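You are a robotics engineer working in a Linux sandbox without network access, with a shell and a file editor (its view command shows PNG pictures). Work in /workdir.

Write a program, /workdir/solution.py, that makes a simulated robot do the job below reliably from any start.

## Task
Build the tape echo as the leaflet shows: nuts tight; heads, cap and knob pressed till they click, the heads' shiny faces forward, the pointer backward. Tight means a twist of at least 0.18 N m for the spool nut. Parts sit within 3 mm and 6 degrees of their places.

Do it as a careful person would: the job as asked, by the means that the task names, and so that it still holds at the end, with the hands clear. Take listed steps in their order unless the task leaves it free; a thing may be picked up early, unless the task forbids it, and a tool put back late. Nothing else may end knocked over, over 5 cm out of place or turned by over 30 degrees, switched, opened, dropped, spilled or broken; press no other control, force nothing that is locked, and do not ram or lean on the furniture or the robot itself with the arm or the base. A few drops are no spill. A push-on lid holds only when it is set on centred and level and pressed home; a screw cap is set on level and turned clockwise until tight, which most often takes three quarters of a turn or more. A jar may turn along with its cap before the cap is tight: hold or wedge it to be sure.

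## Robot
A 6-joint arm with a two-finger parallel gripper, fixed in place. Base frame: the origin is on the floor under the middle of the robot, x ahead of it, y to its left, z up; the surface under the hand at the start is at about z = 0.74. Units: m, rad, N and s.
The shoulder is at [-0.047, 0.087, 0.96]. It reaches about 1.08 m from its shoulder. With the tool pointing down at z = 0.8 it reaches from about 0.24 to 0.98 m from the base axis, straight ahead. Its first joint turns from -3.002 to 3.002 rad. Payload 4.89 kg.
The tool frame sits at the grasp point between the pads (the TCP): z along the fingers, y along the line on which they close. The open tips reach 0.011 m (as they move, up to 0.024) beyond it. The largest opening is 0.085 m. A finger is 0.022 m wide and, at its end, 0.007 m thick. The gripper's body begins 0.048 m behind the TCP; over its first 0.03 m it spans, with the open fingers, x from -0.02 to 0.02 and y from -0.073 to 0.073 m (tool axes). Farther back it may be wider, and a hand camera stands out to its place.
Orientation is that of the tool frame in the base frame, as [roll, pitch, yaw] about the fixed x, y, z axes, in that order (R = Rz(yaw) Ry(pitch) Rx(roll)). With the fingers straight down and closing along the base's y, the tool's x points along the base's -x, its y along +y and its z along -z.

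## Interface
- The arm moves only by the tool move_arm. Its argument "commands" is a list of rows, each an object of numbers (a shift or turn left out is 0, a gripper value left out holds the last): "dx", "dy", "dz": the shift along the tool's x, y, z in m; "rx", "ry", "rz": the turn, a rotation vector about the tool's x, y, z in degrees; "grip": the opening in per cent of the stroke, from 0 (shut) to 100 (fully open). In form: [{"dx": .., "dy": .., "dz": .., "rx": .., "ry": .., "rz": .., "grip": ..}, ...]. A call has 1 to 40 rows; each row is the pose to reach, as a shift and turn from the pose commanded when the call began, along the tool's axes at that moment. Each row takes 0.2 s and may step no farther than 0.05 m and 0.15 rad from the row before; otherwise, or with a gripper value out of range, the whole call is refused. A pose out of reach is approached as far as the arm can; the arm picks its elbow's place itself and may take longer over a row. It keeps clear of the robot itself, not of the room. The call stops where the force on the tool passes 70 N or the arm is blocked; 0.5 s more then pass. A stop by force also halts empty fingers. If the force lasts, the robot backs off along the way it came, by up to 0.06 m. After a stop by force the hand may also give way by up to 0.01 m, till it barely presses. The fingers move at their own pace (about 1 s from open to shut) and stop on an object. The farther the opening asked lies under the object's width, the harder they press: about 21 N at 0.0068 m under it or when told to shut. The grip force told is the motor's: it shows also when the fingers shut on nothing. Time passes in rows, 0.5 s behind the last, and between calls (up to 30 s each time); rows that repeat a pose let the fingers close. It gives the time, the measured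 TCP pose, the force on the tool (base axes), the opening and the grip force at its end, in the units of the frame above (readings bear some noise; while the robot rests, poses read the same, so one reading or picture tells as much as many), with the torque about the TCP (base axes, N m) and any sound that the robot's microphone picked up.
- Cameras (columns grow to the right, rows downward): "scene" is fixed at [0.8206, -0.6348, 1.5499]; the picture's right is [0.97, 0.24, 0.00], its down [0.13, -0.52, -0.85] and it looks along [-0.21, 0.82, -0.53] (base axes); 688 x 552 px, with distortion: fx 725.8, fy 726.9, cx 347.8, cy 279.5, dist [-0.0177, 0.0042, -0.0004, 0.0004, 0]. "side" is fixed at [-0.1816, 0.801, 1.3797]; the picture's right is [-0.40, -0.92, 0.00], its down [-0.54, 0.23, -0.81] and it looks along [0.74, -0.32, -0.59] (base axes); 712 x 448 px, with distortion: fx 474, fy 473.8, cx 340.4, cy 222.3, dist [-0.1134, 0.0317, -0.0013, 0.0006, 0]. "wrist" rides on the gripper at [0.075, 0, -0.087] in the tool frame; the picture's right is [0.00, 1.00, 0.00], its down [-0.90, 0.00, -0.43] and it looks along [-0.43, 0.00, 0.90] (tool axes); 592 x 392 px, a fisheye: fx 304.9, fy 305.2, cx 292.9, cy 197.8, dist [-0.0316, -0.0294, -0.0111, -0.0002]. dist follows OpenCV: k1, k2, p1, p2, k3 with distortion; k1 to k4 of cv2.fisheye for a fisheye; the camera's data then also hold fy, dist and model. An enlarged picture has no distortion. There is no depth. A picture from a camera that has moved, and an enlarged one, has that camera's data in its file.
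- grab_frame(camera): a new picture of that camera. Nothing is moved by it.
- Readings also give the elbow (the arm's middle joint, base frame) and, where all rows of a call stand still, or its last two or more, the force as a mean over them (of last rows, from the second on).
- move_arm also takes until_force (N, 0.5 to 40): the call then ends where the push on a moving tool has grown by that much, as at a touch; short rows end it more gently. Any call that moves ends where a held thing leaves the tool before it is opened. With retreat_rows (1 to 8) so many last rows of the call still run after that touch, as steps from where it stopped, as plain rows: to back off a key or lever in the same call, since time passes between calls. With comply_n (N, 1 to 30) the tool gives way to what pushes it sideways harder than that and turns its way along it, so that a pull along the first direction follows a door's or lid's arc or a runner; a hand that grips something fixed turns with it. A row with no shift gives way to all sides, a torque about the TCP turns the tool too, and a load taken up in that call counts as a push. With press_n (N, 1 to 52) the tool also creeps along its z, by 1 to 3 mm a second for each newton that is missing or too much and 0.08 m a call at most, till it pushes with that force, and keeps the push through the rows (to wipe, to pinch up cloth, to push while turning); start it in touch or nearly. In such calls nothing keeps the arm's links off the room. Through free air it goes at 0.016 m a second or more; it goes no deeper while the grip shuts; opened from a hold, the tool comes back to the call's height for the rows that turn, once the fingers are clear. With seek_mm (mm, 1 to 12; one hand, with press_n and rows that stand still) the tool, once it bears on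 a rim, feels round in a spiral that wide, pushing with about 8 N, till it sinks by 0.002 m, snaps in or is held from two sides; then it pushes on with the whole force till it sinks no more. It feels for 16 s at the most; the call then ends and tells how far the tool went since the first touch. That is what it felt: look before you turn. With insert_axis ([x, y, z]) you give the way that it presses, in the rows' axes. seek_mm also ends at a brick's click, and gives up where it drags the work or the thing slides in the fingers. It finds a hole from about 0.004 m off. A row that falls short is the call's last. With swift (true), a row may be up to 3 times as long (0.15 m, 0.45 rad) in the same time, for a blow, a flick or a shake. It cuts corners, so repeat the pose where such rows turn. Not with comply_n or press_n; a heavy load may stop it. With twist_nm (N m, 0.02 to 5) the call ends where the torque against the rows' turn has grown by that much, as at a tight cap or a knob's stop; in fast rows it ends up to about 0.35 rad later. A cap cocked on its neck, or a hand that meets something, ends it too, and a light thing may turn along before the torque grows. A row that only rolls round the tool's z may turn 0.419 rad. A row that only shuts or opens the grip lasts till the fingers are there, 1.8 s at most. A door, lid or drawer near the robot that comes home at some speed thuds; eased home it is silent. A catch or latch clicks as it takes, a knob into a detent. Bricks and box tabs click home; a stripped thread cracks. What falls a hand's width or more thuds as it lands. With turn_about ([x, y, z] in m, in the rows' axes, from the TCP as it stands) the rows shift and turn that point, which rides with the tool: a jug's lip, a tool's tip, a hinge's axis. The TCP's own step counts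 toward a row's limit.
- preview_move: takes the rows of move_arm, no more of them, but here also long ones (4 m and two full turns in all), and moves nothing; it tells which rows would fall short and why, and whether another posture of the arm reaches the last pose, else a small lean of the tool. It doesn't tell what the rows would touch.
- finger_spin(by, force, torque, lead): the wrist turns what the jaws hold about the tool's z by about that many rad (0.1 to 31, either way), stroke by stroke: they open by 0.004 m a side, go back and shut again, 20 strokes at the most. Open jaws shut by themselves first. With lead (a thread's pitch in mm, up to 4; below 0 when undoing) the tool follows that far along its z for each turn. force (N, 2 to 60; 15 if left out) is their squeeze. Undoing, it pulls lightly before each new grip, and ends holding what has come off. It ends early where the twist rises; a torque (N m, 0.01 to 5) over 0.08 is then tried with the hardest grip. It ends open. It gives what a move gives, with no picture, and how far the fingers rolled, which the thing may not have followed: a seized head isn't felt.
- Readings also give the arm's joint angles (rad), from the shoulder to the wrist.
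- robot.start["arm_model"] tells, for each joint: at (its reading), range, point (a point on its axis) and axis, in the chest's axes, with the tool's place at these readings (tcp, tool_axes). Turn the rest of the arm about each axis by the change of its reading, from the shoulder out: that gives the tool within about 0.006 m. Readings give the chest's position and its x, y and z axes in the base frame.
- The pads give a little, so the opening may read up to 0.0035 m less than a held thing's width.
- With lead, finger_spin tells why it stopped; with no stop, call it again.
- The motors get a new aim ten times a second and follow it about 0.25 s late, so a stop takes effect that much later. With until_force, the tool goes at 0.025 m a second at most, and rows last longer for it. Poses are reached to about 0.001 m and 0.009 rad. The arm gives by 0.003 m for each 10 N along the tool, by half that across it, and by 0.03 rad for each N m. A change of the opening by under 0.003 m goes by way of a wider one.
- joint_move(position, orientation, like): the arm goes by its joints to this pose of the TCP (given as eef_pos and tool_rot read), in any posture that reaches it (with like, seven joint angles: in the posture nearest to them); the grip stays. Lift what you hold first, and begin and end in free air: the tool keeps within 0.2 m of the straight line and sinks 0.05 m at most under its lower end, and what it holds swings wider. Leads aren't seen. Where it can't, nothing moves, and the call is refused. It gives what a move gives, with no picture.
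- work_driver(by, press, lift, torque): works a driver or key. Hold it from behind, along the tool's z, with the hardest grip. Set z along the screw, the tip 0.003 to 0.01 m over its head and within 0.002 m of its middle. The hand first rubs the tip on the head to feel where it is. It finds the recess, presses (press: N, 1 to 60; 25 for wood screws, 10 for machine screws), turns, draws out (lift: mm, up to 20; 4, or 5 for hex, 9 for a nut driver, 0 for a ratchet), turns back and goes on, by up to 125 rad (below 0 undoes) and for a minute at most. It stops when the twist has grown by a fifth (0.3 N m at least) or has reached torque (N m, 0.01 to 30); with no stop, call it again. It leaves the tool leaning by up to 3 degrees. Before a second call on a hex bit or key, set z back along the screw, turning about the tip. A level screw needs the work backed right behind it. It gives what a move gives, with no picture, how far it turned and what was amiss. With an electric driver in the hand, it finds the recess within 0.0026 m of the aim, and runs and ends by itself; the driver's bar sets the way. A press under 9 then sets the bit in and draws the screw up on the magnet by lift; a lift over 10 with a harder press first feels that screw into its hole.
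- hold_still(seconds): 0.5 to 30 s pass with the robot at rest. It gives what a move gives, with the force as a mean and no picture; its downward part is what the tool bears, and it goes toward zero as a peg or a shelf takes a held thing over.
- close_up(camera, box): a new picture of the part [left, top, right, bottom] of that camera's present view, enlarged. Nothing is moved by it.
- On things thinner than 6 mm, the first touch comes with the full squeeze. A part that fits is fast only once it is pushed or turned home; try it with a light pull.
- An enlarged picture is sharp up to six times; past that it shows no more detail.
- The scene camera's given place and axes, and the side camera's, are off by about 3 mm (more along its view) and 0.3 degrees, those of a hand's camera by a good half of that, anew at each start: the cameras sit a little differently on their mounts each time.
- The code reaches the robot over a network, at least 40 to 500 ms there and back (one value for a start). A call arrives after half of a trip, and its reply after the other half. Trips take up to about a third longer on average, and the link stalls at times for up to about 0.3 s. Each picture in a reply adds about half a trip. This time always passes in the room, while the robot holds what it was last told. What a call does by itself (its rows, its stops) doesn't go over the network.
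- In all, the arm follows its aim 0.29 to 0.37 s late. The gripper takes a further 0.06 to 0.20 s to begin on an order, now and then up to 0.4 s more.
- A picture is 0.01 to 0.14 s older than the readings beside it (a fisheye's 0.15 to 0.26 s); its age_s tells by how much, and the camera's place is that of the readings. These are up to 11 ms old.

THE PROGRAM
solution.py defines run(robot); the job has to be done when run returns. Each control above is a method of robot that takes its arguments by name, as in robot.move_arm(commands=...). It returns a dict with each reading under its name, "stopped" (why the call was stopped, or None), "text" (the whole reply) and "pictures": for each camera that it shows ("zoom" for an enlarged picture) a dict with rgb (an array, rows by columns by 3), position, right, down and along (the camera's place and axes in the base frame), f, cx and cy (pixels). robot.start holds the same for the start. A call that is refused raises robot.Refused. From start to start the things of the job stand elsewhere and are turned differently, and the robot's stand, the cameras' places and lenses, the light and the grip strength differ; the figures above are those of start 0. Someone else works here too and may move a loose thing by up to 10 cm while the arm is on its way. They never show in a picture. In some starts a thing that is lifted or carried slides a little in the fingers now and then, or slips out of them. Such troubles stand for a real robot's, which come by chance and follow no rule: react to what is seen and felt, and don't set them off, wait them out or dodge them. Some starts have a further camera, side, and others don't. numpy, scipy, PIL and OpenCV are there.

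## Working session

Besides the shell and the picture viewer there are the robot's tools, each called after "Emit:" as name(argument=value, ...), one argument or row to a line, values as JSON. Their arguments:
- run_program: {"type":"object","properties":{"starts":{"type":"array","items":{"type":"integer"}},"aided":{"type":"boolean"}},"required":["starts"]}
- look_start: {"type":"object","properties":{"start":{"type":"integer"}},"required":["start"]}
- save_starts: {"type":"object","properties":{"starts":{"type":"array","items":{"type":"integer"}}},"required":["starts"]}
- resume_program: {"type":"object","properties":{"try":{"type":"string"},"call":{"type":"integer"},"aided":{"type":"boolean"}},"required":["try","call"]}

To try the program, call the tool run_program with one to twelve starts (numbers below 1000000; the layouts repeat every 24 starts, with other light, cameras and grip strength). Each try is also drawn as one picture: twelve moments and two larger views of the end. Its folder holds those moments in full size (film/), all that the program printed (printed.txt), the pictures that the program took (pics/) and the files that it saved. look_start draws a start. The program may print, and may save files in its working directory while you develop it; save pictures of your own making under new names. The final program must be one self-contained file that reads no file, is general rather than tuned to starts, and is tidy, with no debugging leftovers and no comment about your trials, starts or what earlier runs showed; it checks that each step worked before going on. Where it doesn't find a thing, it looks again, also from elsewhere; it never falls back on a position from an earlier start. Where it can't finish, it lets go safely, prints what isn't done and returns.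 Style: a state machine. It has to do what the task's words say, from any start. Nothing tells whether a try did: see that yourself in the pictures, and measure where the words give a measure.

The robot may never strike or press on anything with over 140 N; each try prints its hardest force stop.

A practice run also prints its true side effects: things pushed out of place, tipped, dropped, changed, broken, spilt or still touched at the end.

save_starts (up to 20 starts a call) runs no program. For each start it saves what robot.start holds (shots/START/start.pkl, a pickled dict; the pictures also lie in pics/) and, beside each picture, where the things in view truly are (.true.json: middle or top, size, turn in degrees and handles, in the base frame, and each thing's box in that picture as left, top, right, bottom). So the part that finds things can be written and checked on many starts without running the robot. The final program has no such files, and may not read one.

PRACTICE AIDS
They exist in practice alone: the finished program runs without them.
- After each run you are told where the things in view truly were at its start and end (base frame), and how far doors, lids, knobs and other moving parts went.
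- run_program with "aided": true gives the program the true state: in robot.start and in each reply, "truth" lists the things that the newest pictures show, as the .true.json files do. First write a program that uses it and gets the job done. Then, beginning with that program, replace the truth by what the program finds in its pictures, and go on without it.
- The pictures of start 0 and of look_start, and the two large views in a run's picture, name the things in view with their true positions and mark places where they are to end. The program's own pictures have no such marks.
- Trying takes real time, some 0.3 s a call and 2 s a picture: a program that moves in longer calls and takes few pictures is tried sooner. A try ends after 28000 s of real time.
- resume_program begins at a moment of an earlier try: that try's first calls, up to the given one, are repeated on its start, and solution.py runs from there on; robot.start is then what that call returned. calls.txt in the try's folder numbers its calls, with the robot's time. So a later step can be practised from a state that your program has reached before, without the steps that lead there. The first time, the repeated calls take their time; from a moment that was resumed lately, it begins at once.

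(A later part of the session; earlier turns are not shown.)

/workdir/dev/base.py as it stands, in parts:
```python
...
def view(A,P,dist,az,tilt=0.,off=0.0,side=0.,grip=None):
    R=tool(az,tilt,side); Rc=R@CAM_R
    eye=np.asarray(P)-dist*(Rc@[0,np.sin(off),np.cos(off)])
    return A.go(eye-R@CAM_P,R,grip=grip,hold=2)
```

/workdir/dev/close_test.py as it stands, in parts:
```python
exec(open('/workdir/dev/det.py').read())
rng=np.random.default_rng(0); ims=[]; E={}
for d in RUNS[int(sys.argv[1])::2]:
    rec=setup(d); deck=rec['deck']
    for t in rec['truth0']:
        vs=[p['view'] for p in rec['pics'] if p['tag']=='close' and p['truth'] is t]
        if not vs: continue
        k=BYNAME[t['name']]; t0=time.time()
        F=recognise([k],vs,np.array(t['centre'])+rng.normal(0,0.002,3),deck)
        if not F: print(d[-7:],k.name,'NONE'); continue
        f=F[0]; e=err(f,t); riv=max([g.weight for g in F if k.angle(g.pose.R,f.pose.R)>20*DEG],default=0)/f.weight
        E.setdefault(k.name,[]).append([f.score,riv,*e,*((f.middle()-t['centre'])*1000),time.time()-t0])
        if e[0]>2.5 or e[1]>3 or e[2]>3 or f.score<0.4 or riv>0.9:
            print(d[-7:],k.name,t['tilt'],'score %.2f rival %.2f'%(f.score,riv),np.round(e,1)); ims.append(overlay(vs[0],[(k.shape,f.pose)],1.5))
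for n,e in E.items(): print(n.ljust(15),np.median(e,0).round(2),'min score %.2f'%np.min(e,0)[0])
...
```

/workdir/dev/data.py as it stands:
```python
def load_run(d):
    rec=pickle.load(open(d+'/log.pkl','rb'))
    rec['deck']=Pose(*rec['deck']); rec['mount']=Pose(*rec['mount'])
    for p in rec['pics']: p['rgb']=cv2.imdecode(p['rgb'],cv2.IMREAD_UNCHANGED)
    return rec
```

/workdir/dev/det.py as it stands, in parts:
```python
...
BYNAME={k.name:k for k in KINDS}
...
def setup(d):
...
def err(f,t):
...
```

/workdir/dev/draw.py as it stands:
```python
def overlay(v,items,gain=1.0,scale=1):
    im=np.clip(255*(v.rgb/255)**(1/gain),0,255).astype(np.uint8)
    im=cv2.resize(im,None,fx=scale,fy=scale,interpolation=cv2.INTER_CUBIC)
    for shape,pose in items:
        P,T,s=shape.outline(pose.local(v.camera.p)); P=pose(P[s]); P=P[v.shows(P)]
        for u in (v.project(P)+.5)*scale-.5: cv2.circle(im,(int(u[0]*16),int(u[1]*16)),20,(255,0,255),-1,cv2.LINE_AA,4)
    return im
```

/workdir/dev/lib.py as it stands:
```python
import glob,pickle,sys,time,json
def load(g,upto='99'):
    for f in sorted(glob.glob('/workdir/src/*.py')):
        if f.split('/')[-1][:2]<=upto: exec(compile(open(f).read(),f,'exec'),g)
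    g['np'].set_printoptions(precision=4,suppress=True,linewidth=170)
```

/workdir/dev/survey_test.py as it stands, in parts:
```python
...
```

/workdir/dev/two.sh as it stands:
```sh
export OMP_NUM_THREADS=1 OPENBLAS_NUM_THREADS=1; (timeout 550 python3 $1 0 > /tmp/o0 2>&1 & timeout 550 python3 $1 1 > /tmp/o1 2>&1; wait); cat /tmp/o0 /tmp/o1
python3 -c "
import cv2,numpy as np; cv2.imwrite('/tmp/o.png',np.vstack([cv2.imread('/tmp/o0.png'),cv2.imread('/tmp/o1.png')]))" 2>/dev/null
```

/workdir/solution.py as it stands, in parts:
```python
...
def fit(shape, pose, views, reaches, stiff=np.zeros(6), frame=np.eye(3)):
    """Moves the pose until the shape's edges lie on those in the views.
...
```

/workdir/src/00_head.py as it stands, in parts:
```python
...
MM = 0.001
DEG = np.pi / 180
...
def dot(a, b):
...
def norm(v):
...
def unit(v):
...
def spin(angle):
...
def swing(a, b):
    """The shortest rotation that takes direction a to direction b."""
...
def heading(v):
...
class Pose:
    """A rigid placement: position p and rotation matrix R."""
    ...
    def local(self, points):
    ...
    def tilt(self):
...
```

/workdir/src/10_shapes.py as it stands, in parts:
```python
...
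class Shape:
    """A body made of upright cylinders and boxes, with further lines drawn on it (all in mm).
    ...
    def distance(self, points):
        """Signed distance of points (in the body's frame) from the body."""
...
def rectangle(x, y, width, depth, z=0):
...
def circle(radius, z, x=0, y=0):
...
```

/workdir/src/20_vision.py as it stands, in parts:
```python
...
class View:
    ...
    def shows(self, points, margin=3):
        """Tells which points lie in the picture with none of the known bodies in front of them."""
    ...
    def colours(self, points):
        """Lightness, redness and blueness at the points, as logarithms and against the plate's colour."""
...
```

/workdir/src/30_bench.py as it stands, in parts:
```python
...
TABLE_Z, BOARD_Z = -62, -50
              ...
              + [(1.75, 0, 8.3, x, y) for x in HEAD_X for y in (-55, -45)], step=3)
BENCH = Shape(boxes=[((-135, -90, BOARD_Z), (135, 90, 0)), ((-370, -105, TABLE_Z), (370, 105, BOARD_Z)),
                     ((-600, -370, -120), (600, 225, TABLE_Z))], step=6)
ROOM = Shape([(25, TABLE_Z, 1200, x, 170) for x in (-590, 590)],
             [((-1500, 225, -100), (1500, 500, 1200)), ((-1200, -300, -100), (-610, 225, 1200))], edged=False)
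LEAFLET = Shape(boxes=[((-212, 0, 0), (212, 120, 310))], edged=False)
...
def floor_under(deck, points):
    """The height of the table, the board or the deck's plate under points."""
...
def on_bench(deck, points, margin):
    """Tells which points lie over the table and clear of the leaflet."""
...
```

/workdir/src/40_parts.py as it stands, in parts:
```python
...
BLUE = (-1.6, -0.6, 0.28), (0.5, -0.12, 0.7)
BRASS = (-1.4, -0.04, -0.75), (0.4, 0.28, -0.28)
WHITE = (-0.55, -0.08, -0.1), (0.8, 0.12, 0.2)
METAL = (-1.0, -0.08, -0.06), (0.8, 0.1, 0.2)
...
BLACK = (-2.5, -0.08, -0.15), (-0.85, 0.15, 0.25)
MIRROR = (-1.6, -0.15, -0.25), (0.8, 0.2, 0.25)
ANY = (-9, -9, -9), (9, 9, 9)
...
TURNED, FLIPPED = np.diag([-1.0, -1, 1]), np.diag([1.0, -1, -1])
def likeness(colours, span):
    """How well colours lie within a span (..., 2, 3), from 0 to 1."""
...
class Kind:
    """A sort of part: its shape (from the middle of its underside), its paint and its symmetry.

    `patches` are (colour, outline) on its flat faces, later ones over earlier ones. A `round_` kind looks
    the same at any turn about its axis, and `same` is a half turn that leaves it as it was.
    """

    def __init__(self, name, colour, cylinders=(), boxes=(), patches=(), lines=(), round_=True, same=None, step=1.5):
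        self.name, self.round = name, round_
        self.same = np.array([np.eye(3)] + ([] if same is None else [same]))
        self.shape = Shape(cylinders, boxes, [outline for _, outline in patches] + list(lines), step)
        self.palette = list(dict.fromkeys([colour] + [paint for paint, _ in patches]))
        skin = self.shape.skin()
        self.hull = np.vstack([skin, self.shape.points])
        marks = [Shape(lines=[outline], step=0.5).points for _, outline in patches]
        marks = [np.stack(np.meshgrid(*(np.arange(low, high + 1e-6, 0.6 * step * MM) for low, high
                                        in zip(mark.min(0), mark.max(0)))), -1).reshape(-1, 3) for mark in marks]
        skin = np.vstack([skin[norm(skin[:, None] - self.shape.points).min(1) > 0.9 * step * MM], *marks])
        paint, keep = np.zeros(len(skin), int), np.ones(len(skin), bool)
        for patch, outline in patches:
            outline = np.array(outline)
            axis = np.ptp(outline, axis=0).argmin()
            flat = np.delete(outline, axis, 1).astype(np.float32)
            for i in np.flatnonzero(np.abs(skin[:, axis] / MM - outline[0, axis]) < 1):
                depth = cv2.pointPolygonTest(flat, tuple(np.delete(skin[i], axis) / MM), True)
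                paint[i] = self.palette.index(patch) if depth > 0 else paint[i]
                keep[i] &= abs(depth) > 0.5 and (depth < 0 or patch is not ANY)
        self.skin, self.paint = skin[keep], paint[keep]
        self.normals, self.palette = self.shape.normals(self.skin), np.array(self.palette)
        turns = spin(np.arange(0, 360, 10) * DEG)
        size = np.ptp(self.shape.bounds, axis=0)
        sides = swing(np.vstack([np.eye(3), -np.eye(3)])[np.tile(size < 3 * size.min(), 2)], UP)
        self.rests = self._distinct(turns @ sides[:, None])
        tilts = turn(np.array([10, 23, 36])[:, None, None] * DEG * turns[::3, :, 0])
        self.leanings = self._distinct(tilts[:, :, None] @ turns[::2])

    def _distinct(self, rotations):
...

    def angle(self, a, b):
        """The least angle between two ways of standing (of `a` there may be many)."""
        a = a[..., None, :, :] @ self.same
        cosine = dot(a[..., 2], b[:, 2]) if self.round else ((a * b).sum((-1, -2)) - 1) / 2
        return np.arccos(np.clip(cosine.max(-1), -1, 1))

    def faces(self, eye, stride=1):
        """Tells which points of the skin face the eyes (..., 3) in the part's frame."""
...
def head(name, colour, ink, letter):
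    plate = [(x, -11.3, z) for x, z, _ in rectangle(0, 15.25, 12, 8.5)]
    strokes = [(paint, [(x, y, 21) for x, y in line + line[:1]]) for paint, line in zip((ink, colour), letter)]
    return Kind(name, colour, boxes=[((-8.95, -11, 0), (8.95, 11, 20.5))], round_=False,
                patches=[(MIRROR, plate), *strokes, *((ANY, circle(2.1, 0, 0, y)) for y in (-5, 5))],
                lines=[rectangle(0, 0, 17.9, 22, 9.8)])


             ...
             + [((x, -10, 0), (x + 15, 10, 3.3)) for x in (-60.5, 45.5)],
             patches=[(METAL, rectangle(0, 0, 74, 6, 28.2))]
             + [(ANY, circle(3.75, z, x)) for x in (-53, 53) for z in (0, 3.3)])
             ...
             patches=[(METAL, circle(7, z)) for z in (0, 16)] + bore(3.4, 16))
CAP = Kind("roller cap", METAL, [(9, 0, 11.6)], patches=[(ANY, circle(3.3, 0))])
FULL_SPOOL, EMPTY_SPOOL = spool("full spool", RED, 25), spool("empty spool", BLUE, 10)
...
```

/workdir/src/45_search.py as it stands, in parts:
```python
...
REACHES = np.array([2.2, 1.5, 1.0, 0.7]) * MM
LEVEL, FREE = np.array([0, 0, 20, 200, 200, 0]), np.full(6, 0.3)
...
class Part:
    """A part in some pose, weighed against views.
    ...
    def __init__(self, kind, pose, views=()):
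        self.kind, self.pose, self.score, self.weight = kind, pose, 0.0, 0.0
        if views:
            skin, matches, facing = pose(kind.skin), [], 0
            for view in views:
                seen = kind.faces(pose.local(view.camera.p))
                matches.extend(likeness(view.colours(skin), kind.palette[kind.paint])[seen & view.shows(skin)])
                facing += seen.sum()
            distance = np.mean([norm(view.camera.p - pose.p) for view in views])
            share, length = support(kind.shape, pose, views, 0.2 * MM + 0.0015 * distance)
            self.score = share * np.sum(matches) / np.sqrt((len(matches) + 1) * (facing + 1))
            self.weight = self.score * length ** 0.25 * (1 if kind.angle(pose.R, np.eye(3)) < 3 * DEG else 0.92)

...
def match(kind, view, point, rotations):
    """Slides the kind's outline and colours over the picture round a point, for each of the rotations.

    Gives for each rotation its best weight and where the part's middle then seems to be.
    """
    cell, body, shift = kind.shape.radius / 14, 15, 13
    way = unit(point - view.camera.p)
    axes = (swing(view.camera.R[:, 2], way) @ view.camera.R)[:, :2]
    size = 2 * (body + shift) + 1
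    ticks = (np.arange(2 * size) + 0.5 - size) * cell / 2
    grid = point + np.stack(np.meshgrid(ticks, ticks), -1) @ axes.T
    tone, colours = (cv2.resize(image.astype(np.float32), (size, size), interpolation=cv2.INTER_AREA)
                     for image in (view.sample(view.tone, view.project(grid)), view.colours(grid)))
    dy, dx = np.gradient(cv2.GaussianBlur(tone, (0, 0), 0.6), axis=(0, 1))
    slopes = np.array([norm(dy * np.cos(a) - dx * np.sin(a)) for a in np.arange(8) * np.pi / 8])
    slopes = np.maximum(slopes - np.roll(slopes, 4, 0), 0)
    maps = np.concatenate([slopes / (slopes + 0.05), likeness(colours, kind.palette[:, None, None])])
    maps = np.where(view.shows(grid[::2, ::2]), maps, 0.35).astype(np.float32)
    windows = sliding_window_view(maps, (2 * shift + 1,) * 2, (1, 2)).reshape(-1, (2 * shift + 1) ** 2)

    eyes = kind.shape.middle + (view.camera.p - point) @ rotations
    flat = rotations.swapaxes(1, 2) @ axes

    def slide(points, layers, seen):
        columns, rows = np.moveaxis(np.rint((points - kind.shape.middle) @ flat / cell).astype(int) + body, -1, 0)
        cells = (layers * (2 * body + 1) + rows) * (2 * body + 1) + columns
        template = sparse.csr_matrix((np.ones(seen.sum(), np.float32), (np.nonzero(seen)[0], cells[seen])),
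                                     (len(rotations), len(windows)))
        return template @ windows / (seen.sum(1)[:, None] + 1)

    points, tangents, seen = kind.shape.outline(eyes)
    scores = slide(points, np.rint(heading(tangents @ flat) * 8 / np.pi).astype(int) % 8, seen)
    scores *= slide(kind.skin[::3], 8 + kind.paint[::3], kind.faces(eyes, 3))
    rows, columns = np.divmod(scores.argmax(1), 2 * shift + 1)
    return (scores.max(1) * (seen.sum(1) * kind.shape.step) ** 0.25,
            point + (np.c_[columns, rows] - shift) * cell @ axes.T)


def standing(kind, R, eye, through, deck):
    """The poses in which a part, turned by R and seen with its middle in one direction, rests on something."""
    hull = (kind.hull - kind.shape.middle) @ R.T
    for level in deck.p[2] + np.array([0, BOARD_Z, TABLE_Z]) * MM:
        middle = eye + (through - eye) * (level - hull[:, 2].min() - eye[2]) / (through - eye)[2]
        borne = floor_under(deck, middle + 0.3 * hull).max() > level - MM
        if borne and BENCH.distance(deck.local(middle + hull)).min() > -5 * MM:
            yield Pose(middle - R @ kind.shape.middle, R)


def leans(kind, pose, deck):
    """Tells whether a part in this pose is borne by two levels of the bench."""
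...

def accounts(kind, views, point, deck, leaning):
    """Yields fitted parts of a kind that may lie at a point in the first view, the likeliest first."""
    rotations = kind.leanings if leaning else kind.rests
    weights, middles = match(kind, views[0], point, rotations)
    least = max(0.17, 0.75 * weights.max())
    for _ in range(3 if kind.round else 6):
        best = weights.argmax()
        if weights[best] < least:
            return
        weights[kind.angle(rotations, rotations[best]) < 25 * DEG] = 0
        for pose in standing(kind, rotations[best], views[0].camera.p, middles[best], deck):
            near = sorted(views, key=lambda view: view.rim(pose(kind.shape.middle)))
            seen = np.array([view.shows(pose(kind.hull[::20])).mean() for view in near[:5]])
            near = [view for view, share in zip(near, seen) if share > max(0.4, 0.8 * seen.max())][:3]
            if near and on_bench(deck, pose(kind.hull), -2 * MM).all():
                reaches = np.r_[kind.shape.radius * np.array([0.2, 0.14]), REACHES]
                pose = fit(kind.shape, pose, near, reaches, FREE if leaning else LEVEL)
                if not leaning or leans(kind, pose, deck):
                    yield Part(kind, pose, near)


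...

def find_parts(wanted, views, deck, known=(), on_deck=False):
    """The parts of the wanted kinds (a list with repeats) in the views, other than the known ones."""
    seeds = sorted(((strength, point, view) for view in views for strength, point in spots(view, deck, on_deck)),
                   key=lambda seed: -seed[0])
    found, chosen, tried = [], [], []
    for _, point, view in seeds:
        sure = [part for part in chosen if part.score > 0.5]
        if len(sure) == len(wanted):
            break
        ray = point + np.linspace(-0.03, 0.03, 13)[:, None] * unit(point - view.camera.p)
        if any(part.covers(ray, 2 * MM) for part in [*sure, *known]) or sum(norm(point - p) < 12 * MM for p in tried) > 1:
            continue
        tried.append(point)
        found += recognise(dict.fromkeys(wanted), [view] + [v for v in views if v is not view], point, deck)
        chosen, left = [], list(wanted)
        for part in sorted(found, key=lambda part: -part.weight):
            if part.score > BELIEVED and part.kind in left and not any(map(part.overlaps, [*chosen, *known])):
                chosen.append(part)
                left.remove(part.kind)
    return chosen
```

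View /tmp/o.png

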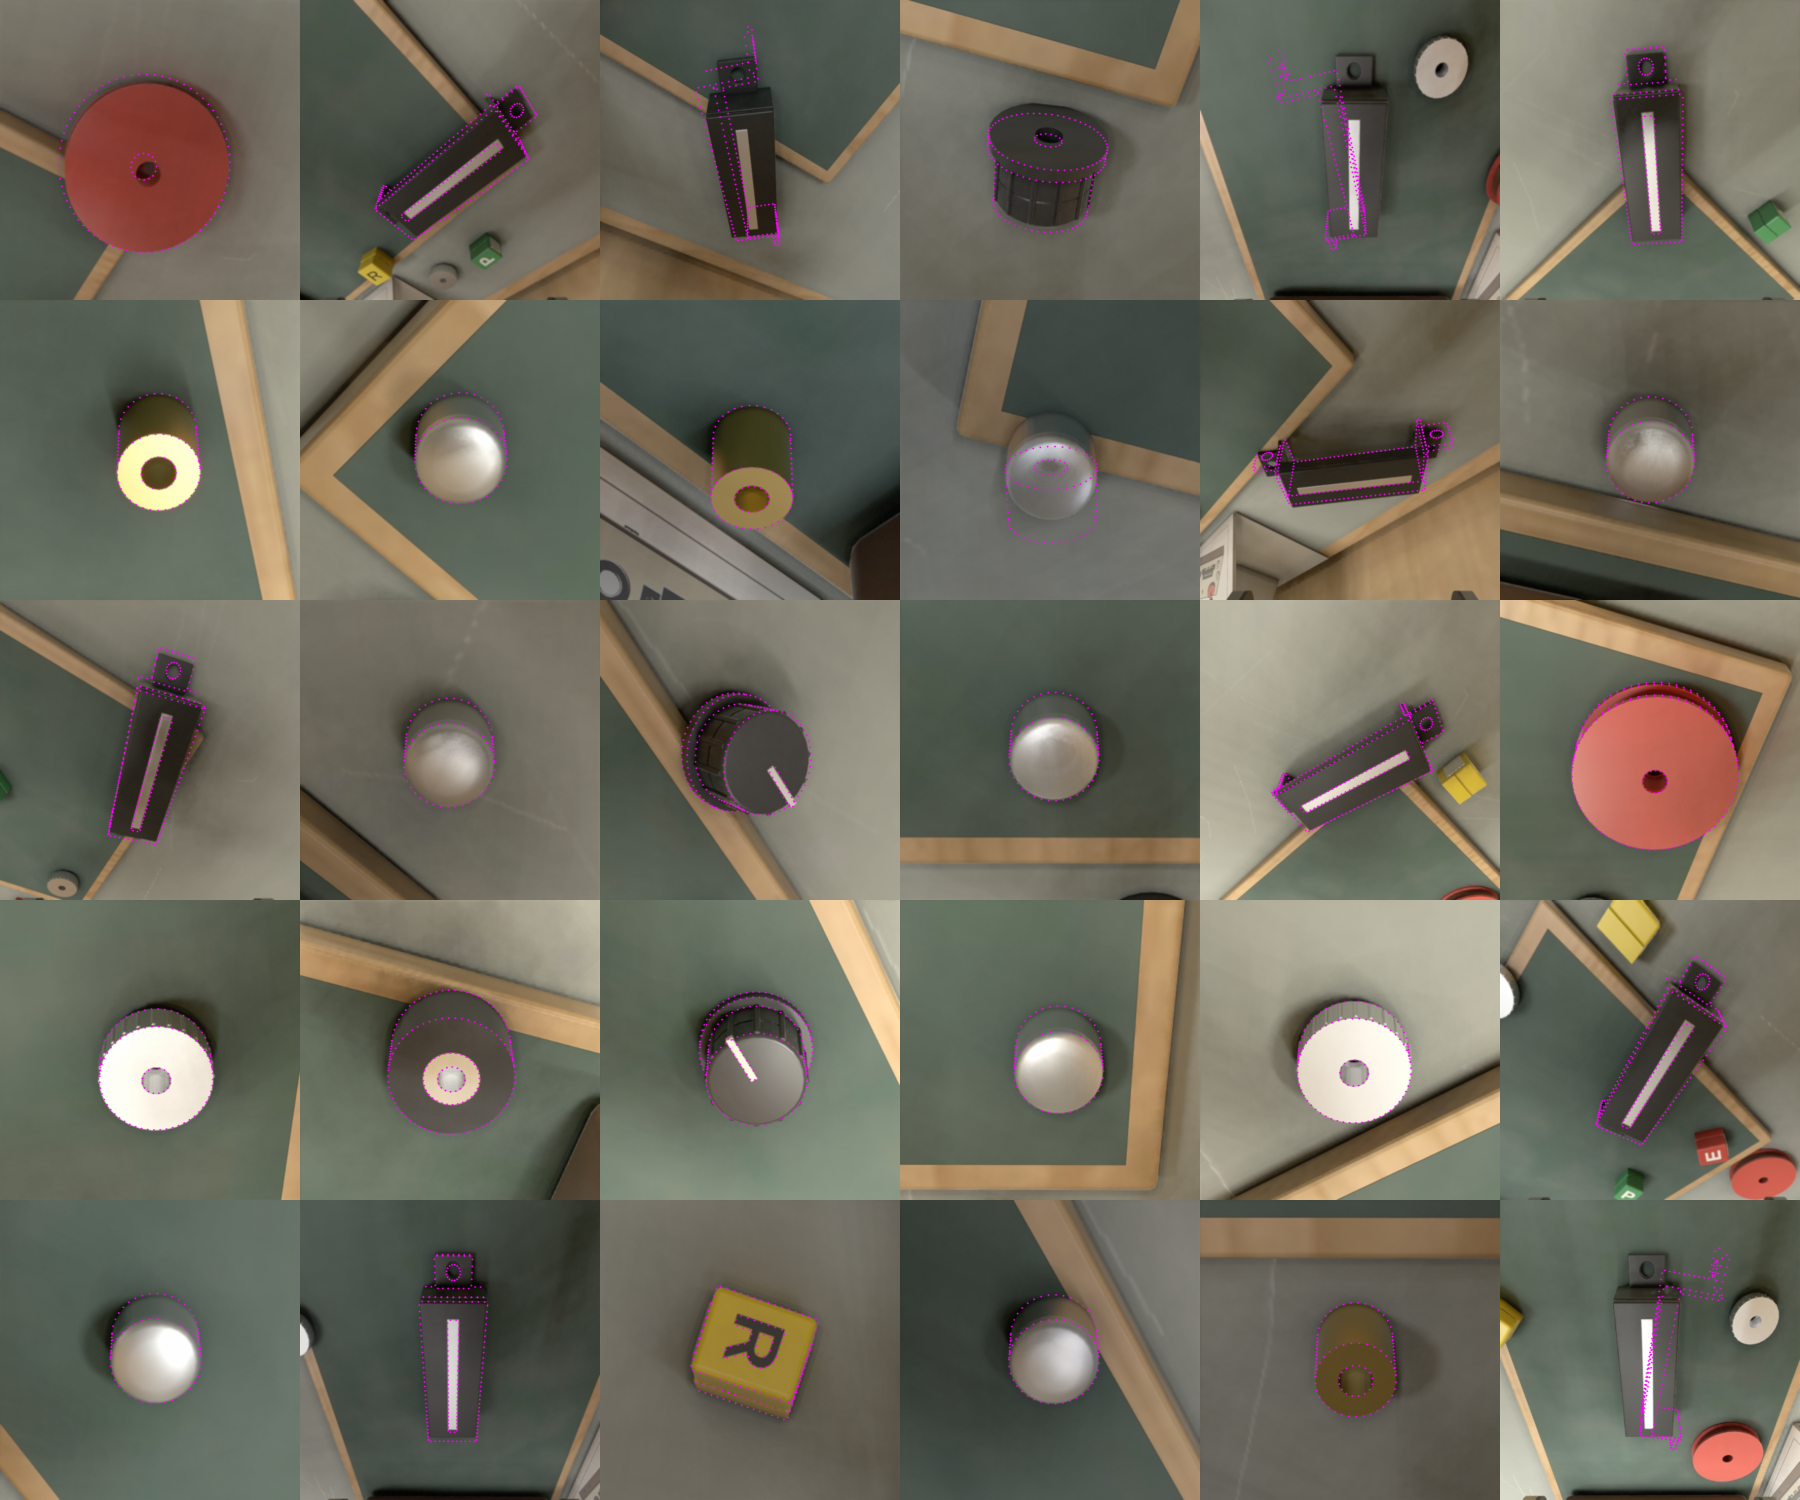

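```bash
cd /workdir && python3 - <<'EOF'
s=open('src/45_search.py').read()
s=s.replace('''    way = unit(point - view.camera.p)
    axes = (swing(view.camera.R[:, 2], way) @ view.camera.R)[:, :2]
''','''    way = point - view.camera.p
    frame = swing(view.camera.R[:, 2], unit(way)) @ view.camera.R
    axes = frame[:, :2]
''')
s=s.replace('''    eyes = kind.shape.middle + (view.camera.p - point) @ rotations
    flat = rotations.swapaxes(1, 2) @ axes

    def slide(points, layers, seen):
        columns, rows = np.moveaxis(np.rint((points - kind.shape.middle) @ flat / cell).astype(int) + body, -1, 0)
        cells = (layers * (2 * body + 1) + rows) * (2 * body + 1) + columns
''','''    eyes = kind.shape.middle - way @ rotations
    turned = rotations.swapaxes(1, 2) @ frame

    def slide(points, layers, seen):
        x, y, z = np.moveaxis((points - kind.shape.middle) @ turned, -1, 0)
        columns, rows = np.clip(np.rint([x, y] / (cell + cell * z / norm(way))).astype(int) + body, 0, 2 * body)
        cells = (layers * (2 * body + 1) + rows) * (2 * body + 1) + columns
''')
s=s.replace("heading(tangents @ flat)","heading(tangents @ turned)")
s=s.replace("weights[kind.angle(rotations, rotations[best]) < 25 * DEG] = 0","weights[kind.angle(rotations, rotations[best]) < (14 if leaning and kind.round else 25) * DEG] = 0")
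s=s.replace("np.array([0.2, 0.14]), REACHES]","np.array([0.2, 0.15, 0.1]), REACHES]")
open('src/45_search.py','w').write(s)
s=open('src/40_parts.py').read()
s=s.replace("BRASS = (-1.4, -0.04, -0.75), (0.4, 0.28, -0.28)","BRASS = (-1.9, -0.12, -0.8), (0.7, 0.28, -0.22)")
s=s.replace('CAP = Kind("roller cap", METAL','CAP = Kind("roller cap", MIRROR').replace("patches=[(METAL, rectangle(0, 0, 74","patches=[(MIRROR, rectangle(0, 0, 74")
s=s.replace("MIRROR = (-1.6, -0.15, -0.25), (0.8, 0.2, 0.25)","MIRROR = (-1.3, -0.12, -0.15), (0.8, 0.15, 0.22)")
open('src/40_parts.py','w').write(s)
s=open('dev/close_test.py').read()
s=s.replace("e[0]>2.5 or","e[0]>3.8 or")
open('dev/close_test.py','w').write(s)
EOF
sh dev/two.sh dev/close_test.py | grep -v "^[a-z ]*  \["
```

```text
_start0 head cover 7 score 0.46 rival 0.56 [5.3 7.  2.1]
_start2 head cover 7 score 0.38 rival 0.71 [6.6 7.  0.1]
_start2 speed knob 96 score 0.60 rival 0.99 [1.3 6.  0. ]
_start1 head cover 0 score 0.11 rival 0.00 [16.  90.  10.1]
_start1 roller cap 87 score 0.68 rival 0.90 [2. 3. 0.]
start15 head cover 7 score 0.54 rival 0.00 [4.1 7.  0.3]
start23 roller cap 0 score 0.36 rival 0.95 [ 5. 90.  0.]
_start6 head cover 8 score 0.46 rival 0.48 [10.6  8.   4.3]
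start14 head cover 7 score 0.56 rival 0.71 [4.5 7.  0.9]
start14 speed knob 32 score 0.72 rival 0.89 [1.6 1.2 3.1]
start17 head cover 7 score 0.48 rival 0.48 [4.2 7.  1.6]
_start5 head cover 0 score 0.06 rival 0.00 [20.4 90.  18. ]
_start9 head cover 0 score 0.12 rival 0.00 [16.5 90.   9.5]
```

View /tmp/o.png

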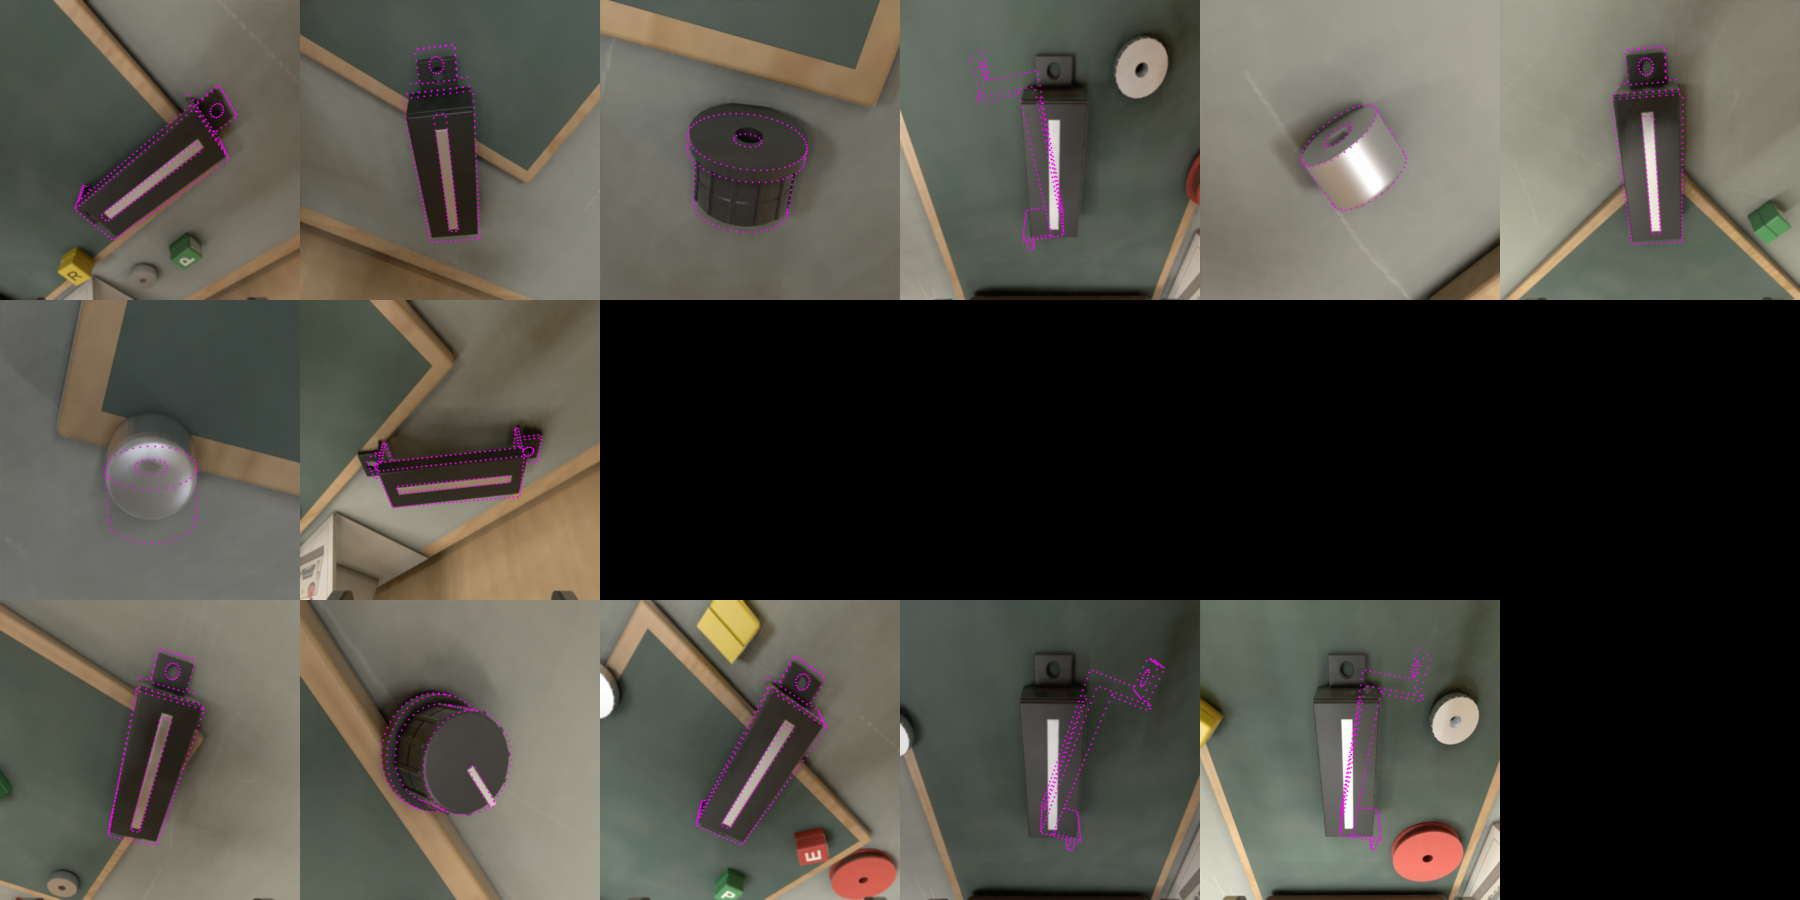

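```bash
cd /workdir && cat > /tmp/b.py <<'EOF'
exec(open('/workdir/dev/det.py').read())
for d in ('015_start1','015_start5','015_start9'):
    rec=setup('/workdir/runs/'+d); deck=rec['deck']
    t=[t for t in rec['truth0'] if t['name']=='head cover'][0]
    vs=[p['view'] for p in rec['pics'] if p['tag']=='close' and p['truth'] is t]
    w,m=match(COVER,vs[0],np.array(t['centre']),COVER.rests)
    R=spin(t['yaw']*DEG); i=COVER.angle(COVER.rests,R).argmin()
    print(w[i],(m[i]-t['centre'])*1000,[(round(w[j],2),round(Pose(R=COVER.rests[j]).tilt()/DEG)) for j in np.argsort(-w)[:6]])
    p=Pose(t['centre']-R@COVER.shape.middle,R); print(np.median(vs[0].colours(p(COVER.skin))[COVER.faces(p.local(vs[0].camera.p))],0),Part(COVER,p,vs).score)
EOF
python3 /tmp/b.py
```

```text
0.37401191708681925 [-3.1551 -3.1793 -0.0285] [(np.float64(0.41), 90), (np.float64(0.4), 90), (np.float64(0.39), 90), (np.float64(0.38), 90), (np.float64(0.38), 0), (np.float64(0.37), 0)]
[-1.1406 -0.0416  0.1173] 0.6018520834539649
0.41369290943579873 [0. 0. 0.] [(np.float64(0.41), 0), (np.float64(0.41), 90), (np.float64(0.41), 0), (np.float64(0.4), 90), (np.float64(0.36), 90), (np.float64(0.36), 90)]
[-1.077  -0.0439  0.1193] 0.3160546985582644
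0.3993515039450691 [0. 0. 0.] [(np.float64(0.43), 90), (np.float64(0.4), 0), (np.float64(0.39), 90), (np.float64(0.39), 0), (np.float64(0.39), 90), (np.float64(0.38), 90)]
[-1.0619 -0.0374  0.0988] 0.6327381609323763
```

```bash
cd /workdir && python3 - <<'EOF'
s=open('src/45_search.py').read()
a=s.index("def accounts("); b=s.index("def find_parts(")
s=s[:a]+'''def fits(kind, pose, views, deck, leaning):
    """Fits a kind from a rough pose to the views that show it best; gives the outcomes that can stand."""
    views = sorted(views, key=lambda view: view.rim(pose(kind.shape.middle)))[:5]
    seen = np.array([view.shows(pose(kind.hull[::20])).mean() for view in views])
    views = [view for view, share in zip(views, seen) if share > max(0.4, 0.8 * seen.max())][:3]
    if not views or not on_bench(deck, pose(kind.hull), -2 * MM).all():
        return []
    reaches = np.r_[kind.shape.radius * np.array([0.2, 0.15, 0.1]), REACHES]
    poses = [] if leaning else [fit(kind.shape, pose, views, reaches, LEVEL)]
    if leaning or np.ptp(floor_under(deck, pose(kind.hull))) > 0:
        pose = fit(kind.shape, pose, views, np.repeat(reaches, (2, 2, 2, 1, 1, 1, 1)), FREE)
        poses += [pose] if leans(kind, pose, deck) else []
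    return [Part(kind, pose, views) for pose in poses]


def accounts(kind, views, point, deck, leaning):
    """Yields lists of fitted parts of a kind that may lie at a point in the first view, the likeliest first."""
    rotations = kind.leanings if leaning else kind.rests
    weights, middles = match(kind, views[0], point, rotations)
    weights *= np.where(rotations[:, 2, 2] > 0.99, 1, 0.85)
    least = max(0.15, 0.75 * weights.max())
    for _ in range(3 if kind.round else 6):
        best = weights.argmax()
        if weights[best] < least:
            return
        weights[kind.angle(rotations, rotations[best]) < (14 if leaning and kind.round else 25) * DEG] = 0
        yield [part for pose in standing(kind, rotations[best], views[0].camera.p, middles[best], deck)
               for part in fits(kind, pose, views, deck, leaning)]


def recognise(kinds, views, point, deck):
    """Accounts of what lies at a point in the first view, the best first."""
    ticks = np.arange(-12, 13) * MM
    colours = views[0].colours(point + np.stack(np.meshgrid(ticks, ticks, 0), -1)[:, :, 0])
    kinds = [kind for kind in kinds if (likeness(colours, kind.palette[0]) > 0.7).mean() > 0.08]
    around = floor_under(deck, point + np.array(circle(50, 0)) * MM)
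    found = []
    for leaning in (False, True):
        if leaning and (np.ptp(around) == 0 or any(part.score > 0.7 for part in found)):
            break
        sources = [accounts(kind, views, point, deck, leaning) for kind in kinds]
        firsts = [next(source, []) for source in sources]
        found += sum(firsts, [])
        least = 0.7 * max([0.2] + [part.weight for part in found])
        for source, first in zip(sources, firsts):
            if len(kinds) == 1 or any(part.weight > least for part in first):
                found += sum(source, [])
    return sorted(found, key=lambda part: -part.weight)


'''+s[b:]
open('src/45_search.py','w').write(s)
EOF
sh dev/two.sh dev/close_test.py | grep -v "^[a-z ]*  \["; sh dev/two.sh dev/survey_test.py
```

```text
_start0 head cover 7 score 0.46 rival 0.57 [5.3 7.  2.1]
_start2 head cover 7 score 0.38 rival 0.71 [6.6 7.  0.1]
_start2 speed knob 96 score 0.36 rival 0.98 [ 5.2 96.   0. ]
_start1 roller cap 87 score 0.68 rival 0.90 [2. 3. 0.]
start15 head cover 7 score 0.54 rival 0.28 [4.1 7.  0.3]
start23 roller cap 0 score 0.36 rival 0.95 [ 5. 90.  0.]
_start6 head cover 8 score 0.46 rival 0.48 [10.6  8.   4.3]
start14 head cover 7 score 0.56 rival 0.54 [4.5 7.  0.9]
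start17 head cover 7 score 0.48 rival 0.39 [4.2 7.  1.6]
start17 erase head 0 score 0.48 rival 0.95 [1.  0.  0.5]
4_start0 15 112.2 scores 0.46 0.60 0.60 0.65 0.67 0.68 0.69 0.74 0.75 0.77 0.79 0.80 0.80 0.82 0.84
     full spool 0.65 truth full spool 19 [ 3.9 19.   0. ]
     head cover 0.46 truth head cover 7 [5.3 7.  1.2]
4_start2 15 87.3 scores 0.43 0.52 0.56 0.71 0.73 0.79 0.79 0.80 0.82 0.83 0.84 0.85 0.86 0.91 0.91
     head cover 0.56 truth head cover 7 [4.5 7.  0.1]
     speed knob 0.43 truth speed knob 96 [ 4.9 96.   0. ]
5_start1 15 72.5 scores 0.51 0.64 0.66 0.68 0.69 0.70 0.74 0.75 0.77 0.79 0.83 0.83 0.84 0.84 0.88
_start15 15 59.8 scores 0.50 0.51 0.52 0.52 0.52 0.58 0.59 0.63 0.63 0.67 0.70 0.70 0.70 0.74 0.83
     head cover 0.52 truth head cover 7 [4.  7.  1.6]
_start23 15 56.5 scores 0.53 0.53 0.54 0.58 0.62 0.64 0.65 0.66 0.71 0.72 0.78 0.79 0.81 0.82 0.82
     head cover 0.53 truth head cover 0 [6.1 0.  0.3]
5_start6 15 89.4 scores 0.50 0.59 0.61 0.63 0.63 0.65 0.69 0.70 0.70 0.76 0.78 0.79 0.80 0.81 0.83
     head cover 0.50 truth head cover 8 [8.5 8.  1.5]
     guide roller 0.65 truth guide roller 0 [ 2.1 13.4  0. ]
_start14 15 59.0 scores 0.54 0.56 0.58 0.61 0.61 0.64 0.66 0.69 0.71 0.76 0.77 0.78 0.78 0.85 0.89
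     speed knob 0.58 truth speed knob 32 [3.  5.2 4.7]
     capstan sleeve 0.71 truth capstan sleeve 0 [1.2 7.5 0. ]
_start20 15 88.6 scores 0.41 0.47 0.50 0.53 0.54 0.54 0.55 0.62 0.63 0.64 0.69 0.71 0.73 0.75 0.79
_start12 15 93.0 scores 0.48 0.50 0.59 0.61 0.61 0.65 0.65 0.67 0.68 0.68 0.69 0.70 0.77 0.79 0.84
     erase head 0.68 truth erase head 0 [4.  0.  0.8]
     speed knob 0.59 truth speed knob 0 [4.4 0.  0.6]
     roller cap 0.61 truth roller cap 0 [4. 0. 0.]
_start17 15 96.6 scores 0.56 0.61 0.65 0.67 0.68 0.69 0.76 0.77 0.77 0.78 0.81 0.82 0.83 0.85 0.89
5_start5 15 95.7 scores 0.55 0.56 0.57 0.62 0.63 0.65 0.70 0.71 0.74 0.75 0.75 0.78 0.79 0.80 0.86
     erase head 0.62 truth erase head 0 [  3.1   0.  179.7]
5_start9 15 48.6 scores 0.57 0.68 0.69 0.72 0.72 0.74 0.78 0.79 0.80 0.83 0.84 0.87 0.87 0.88 0.90
```

```bash
cd /workdir && cat > /tmp/b.py <<'EOF'
exec(open('/workdir/dev/det.py').read())
ims=[]
old=leans
def leans(kind,pose,deck):
    hull = deck.local(pose(kind.hull))
    gaps = [Shape(boxes=[box / MM], edged=False).distance(hull).min() for box in BENCH.boxes]
    p=Part(kind,pose,vs); print('   ',np.round(np.array(gaps)*1000,1),round(pose.tilt()/DEG,1),round(p.score,2),np.round(err(p,t),1)); return old(kind,pose,deck)
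for d,n in (('014_start0','head cover'),('015_start6','head cover'),('014_start2','speed knob')):
    rec=setup('/workdir/runs/'+d); deck=rec['deck']
    t=[t for t in rec['truth0'] if t['name']==n][0]; print(d,deck.local(t['centre']))
    vs=[p['view'] for p in rec['pics'] if p['tag']=='close' and p['truth'] is t]
    F=recognise([BYNAME[n]],vs,np.array(t['centre']),deck); print([(round(f.score,2),round(f.pose.tilt()/DEG)) for f in F])
EOF
python3 /tmp/b.py
```

```text
014_start0 [-0.335   0.0706 -0.0411]
    [137.6  -0.7   9.1] 1.4 0.52 [3.9 5.6 1.9]
    [151.5   8.1  12.9] 35.7 0.17 [38.9 28.7 13.8]
    [148.4  -1.5  -0.9] 36.3 0.25 [24.6 29.3 13.8]
    [152.8  -1.4  10.6] 36.7 0.19 [29.5 29.7 17.3]
    [155.7  -1.2  10.8] 23.6 0.3 [30.6 16.6 12.5]
    [153.7  11.6   9.6] 23.3 0.24 [30.7 16.3  6.5]
    [148.3   6.3  -1.1] 22.6 0.33 [17.7 15.6  6.5]
    [141.6   0.5  12.5] 36.3 0.12 [24.6 29.3  8.3]
    [164.5  -0.5  11.5] 35.5 0.15 [39.2 28.5 27.1]
[(np.float64(0.46), 0), (np.float64(0.25), 36)]
015_start6 [-0.3284  0.1462 -0.0396]
    [150.3  -5.7  -1.7] 89.9 0.32 [ 6.9 81.9  6.2]
    [191.7  44.7  -5.4] 37.8 0.19 [25.8 29.8 50.9]
    [146.7  10.5  -0.4] 38.3 0.11 [34.9 30.3 63.4]
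    [156.7  21.9   3.4] 33.9 0.14 [18.8 25.9 10.1]
    [157.6  18.   -0.7] 23.2 0.22 [14.  15.2 15.4]
[(np.float64(0.46), 0), (np.float64(0.32), 90), (np.float64(0.17), 180), (np.float64(0.09), 0)]
014_start2 [ 0.3912  0.0793 -0.0483]
    [238.8   3.8   0.4] 24.3 0.41 [ 1.2 71.7  0. ]
    [239.7   4.7   0.1] 17.5 0.4 [ 0.9 78.5  0. ]
    [239.5   4.4   2. ] 12.4 0.38 [ 1.2 83.6  0. ]
    [241.6   6.5   0.6] 7.1 0.37 [ 2.5 88.9  0. ]
    [241.6   6.5   0.5] 6.9 0.36 [ 2.6 89.1  0. ]
    [238.8   3.8   0.3] 24.3 0.41 [ 1.1 71.7  0. ]
[(np.float64(0.37), 0), (np.float64(0.36), 0), (np.float64(0.35), 0), (np.float64(0.35), 0), (np.float64(0.34), 0), (np.float64(0.33), 0)]
```

```bash
cd /workdir && python3 - <<'EOF'
s=open('src/45_search.py').read()
a=s.index("def standing("); b=s.index("def find_parts(")
s=s[:a]+'''def leans(kind, pose, deck, slack):
    """Tells whether a part in this pose is borne by two levels of the bench, or lies on the deck."""
    hull = deck.local(pose(kind.hull[::2]))
    touches = np.abs([level.distance(hull).min() for level in LEVELS]) < slack
    return touches.sum() > 1 or (touches[0] and hull[:, 2].min() > -slack)


def standing(kind, R, eye, through, deck, leaning):
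    """The poses in which a part, turned by R and seen with its middle in one direction, rests on something."""
    hull = (kind.hull[::2] - kind.shape.middle) @ R.T
    poses = []
    for level in deck.p[2] + np.array([0, BOARD_Z, TABLE_Z]) * MM:
        middle = eye + (through - eye) * (level - hull[:, 2].min() - eye[2]) / (through - eye)[2]
        pose = Pose(middle - R @ kind.shape.middle, R)
        if (floor_under(deck, middle + (1 if leaning else 0.3) * hull).max() > level - MM
                and BENCH.distance(deck.local(middle + hull)).min() > -6 * MM
                and on_bench(deck, middle + hull, -2 * MM).all() and (not leaning or leans(kind, pose, deck, 6 * MM))):
            poses.append(pose)
    return poses


def fits(kind, pose, views, deck, leaning):
    """Fits a kind from a rough pose to the views that show it best; gives the outcomes that can stand."""
    views = sorted(views, key=lambda view: view.rim(pose(kind.shape.middle)))[:5]
    seen = np.array([view.shows(pose(kind.hull[::20])).mean() for view in views])
    views = [view for view, share in zip(views, seen) if share > max(0.4, 0.8 * seen.max())][:3]
    if not views:
        return []
    reaches = np.r_[kind.shape.radius * np.array([0.2, 0.15, 0.1]), REACHES]
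    found = [] if leaning else [Part(kind, fit(kind.shape, pose, views, reaches, LEVEL), views)]
    if leaning or (found[0].score > 0.25 and np.ptp(floor_under(deck, pose(kind.hull))) > 0):
        pose = fit(kind.shape, pose, views, np.repeat(reaches, (1, 3, 3, 2, 1, 1, 1)), FREE)
        found += [Part(kind, pose, views)] if leans(kind, pose, deck, 3 * MM) else []
    if kind.twin is not None:
        found += [Part(kind, part.pose @ kind.twin, views) for part in found]
    return found


def accounts(kind, views, point, deck, leaning):
    """Yields lists of fitted parts of a kind that may lie at a point in the first view, the likeliest first."""
    rotations = kind.leanings if leaning else kind.rests
    weights, middles = match(kind, views[0], point, rotations)
    weights *= np.where(rotations[:, 2, 2] > 0.999, 1, 0.85)
    least, left = max(0.15, 0.7 * weights.max()), 3 if kind.round else 5
    for best in np.argsort(-weights)[:60]:
        poses = weights[best] > least and standing(kind, rotations[best], views[0].camera.p, middles[best], deck, leaning)
        if poses and left:
            left -= 1
            weights[kind.slant(rotations, rotations[best]) < (14 if leaning else 35) * DEG] = 0
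            yield [part for pose in poses for part in fits(kind, pose, views, deck, leaning)]


def recognise(kinds, views, point, deck, enough):
    """Accounts of what lies at a point in the first view, the best first.

    Leaning poses are tried at the edges of the board and on the deck, unless another has `enough` of a score.
    """
    ticks = np.arange(-12, 13) * MM
    colours = views[0].colours(point + np.stack(np.meshgrid(ticks, ticks, 0), -1)[:, :, 0])
    kinds = [kind for kind in kinds if (likeness(colours, kind.palette[0]) > 0.7).mean() > 0.08]
    around = floor_under(deck, point + np.array(circle(50, 0)) * MM)
    flat = np.ptp(around) == 0 and around[0] < deck.p[2]
    found = []
    for leaning in (False, True):
        if leaning and (flat or any(part.score > enough for part in found)):
            break
        sources = [accounts(kind, views, point, deck, leaning) for kind in kinds]
        firsts = [next(source, []) for source in sources]
        found += sum(firsts, [])
        least = 0.7 * max([0.2] + [part.weight for part in found])
        for source, first in zip(sources, firsts):
            if len(kinds) == 1 or any(part.weight > least for part in first):
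                found += sum(source, [])
    return sorted(found, key=lambda part: -part.weight)


'''+s[b:]
s=s.replace("if v is not view], point, deck)","if v is not view], point, deck, 0.55)")
s=s.replace("(1 if kind.angle(pose.R, np.eye(3)) < 3 * DEG else 0.92)","(1 if kind.slant(pose.R, np.eye(3)) < 2 * DEG else 0.93)")
open('src/45_search.py','w').write(s)
s=open('src/40_parts.py').read()
s=s.replace('''    def angle(self, a, b):
        """The least angle between two ways of standing (of `a` there may be many)."""
        a = a[..., None, :, :] @ self.same
        cosine = dot(a[..., 2], b[:, 2]) if self.round else ((a * b).sum((-1, -2)) - 1) / 2
        return np.arccos(np.clip(cosine.max(-1), -1, 1))
''','''    def slant(self, a, b):
        """The least angle between the axes in two ways of standing (of `a` there may be many)."""
        return np.arccos(np.clip(dot((a[..., None, :, :] @ self.same)[..., 2], b[:, 2]).max(-1), -1, 1))

    def angle(self, a, b):
        """The least angle between two ways of standing (of `a` there may be many)."""
        cosine = ((a[..., None, :, :] @ self.same * b).sum((-1, -2)).max(-1) - 1) / 2
        return self.slant(a, b) if self.round else np.arccos(np.clip(cosine, -1, 1))
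''')
s=s.replace('''round_=True, same=None, step=1.5):
        self.name, self.round = name, round_''','''round_=True, same=None,
                 twin=None, step=1.5):
        self.name, self.round, self.twin = name, round_, twin''')
s=s.replace("the same at any turn about its axis, and `same` is a half turn that leaves it as it was.","the same at any turn about its axis; `same` is a half turn that leaves it as it was, and `twin` one\n    that changes only its paint.")
s=s.replace("(8.95, 11, 20.5))], round_=False,","(8.95, 11, 20.5))], round_=False, twin=Pose(R=TURNED),")
s=s.replace("self._distinct(tilts[:, :, None] @ turns[::2])","self._distinct(tilts[:, :, None] @ turns[::1 if same is not None else 2])")
open('src/40_parts.py','w').write(s)
s=open('src/30_bench.py').read()
s=s.replace('''BENCH = Shape(boxes=[((-135, -90, BOARD_Z), (135, 90, 0)), ((-370, -105, TABLE_Z), (370, 105, BOARD_Z)),
                     ((-600, -370, -120), (600, 225, TABLE_Z))], step=6)
''','''BENCH = Shape(boxes=[((-135, -90, BOARD_Z), (135, 90, 0)), ((-370, -105, TABLE_Z), (370, 105, BOARD_Z)),
                     ((-600, -370, -120), (600, 225, TABLE_Z))], edged=False)
LEVELS = [Shape(boxes=[box / MM], edged=False) for box in BENCH.boxes]
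''')
open('src/30_bench.py','w').write(s)
s=open('dev/close_test.py').read()
s=s.replace("0.002,3),deck)","0.002,3),deck,0.8)")
open('dev/close_test.py','w').write(s)
EOF
sh dev/two.sh dev/close_test.py | grep -v "^[a-z ]*  \["; sh dev/two.sh dev/survey_test.py
```

```text
_start0 head cover 7 score 0.61 rival 0.00 [7.9 7.  3. ]
_start2 head cover 7 score 0.48 rival 0.58 [1.7 4.1 1.4]
_start2 speed knob 96 score 0.59 rival 0.67 [1.3 6.  0. ]
_start1 roller cap 87 score 0.68 rival 0.90 [2. 3. 0.]
start15 head cover 7 score 0.72 rival 0.25 [8.4 7.  0.5]
start23 roller cap 0 score 0.36 rival 0.99 [ 5. 90.  0.]
_start6 head cover 8 score 0.45 rival 0.45 [10.6  8.   4.3]
start14 head cover 7 score 0.69 rival 0.54 [8.  7.  0.1]
start17 head cover 7 score 0.59 rival 0.36 [8.7 7.  1.7]
start17 erase head 0 score 0.48 rival 0.94 [1.  0.  0.5]
Still running in the background as job /tmp/bash_jobs.1000/09f0710de632 (pid 3526).
```

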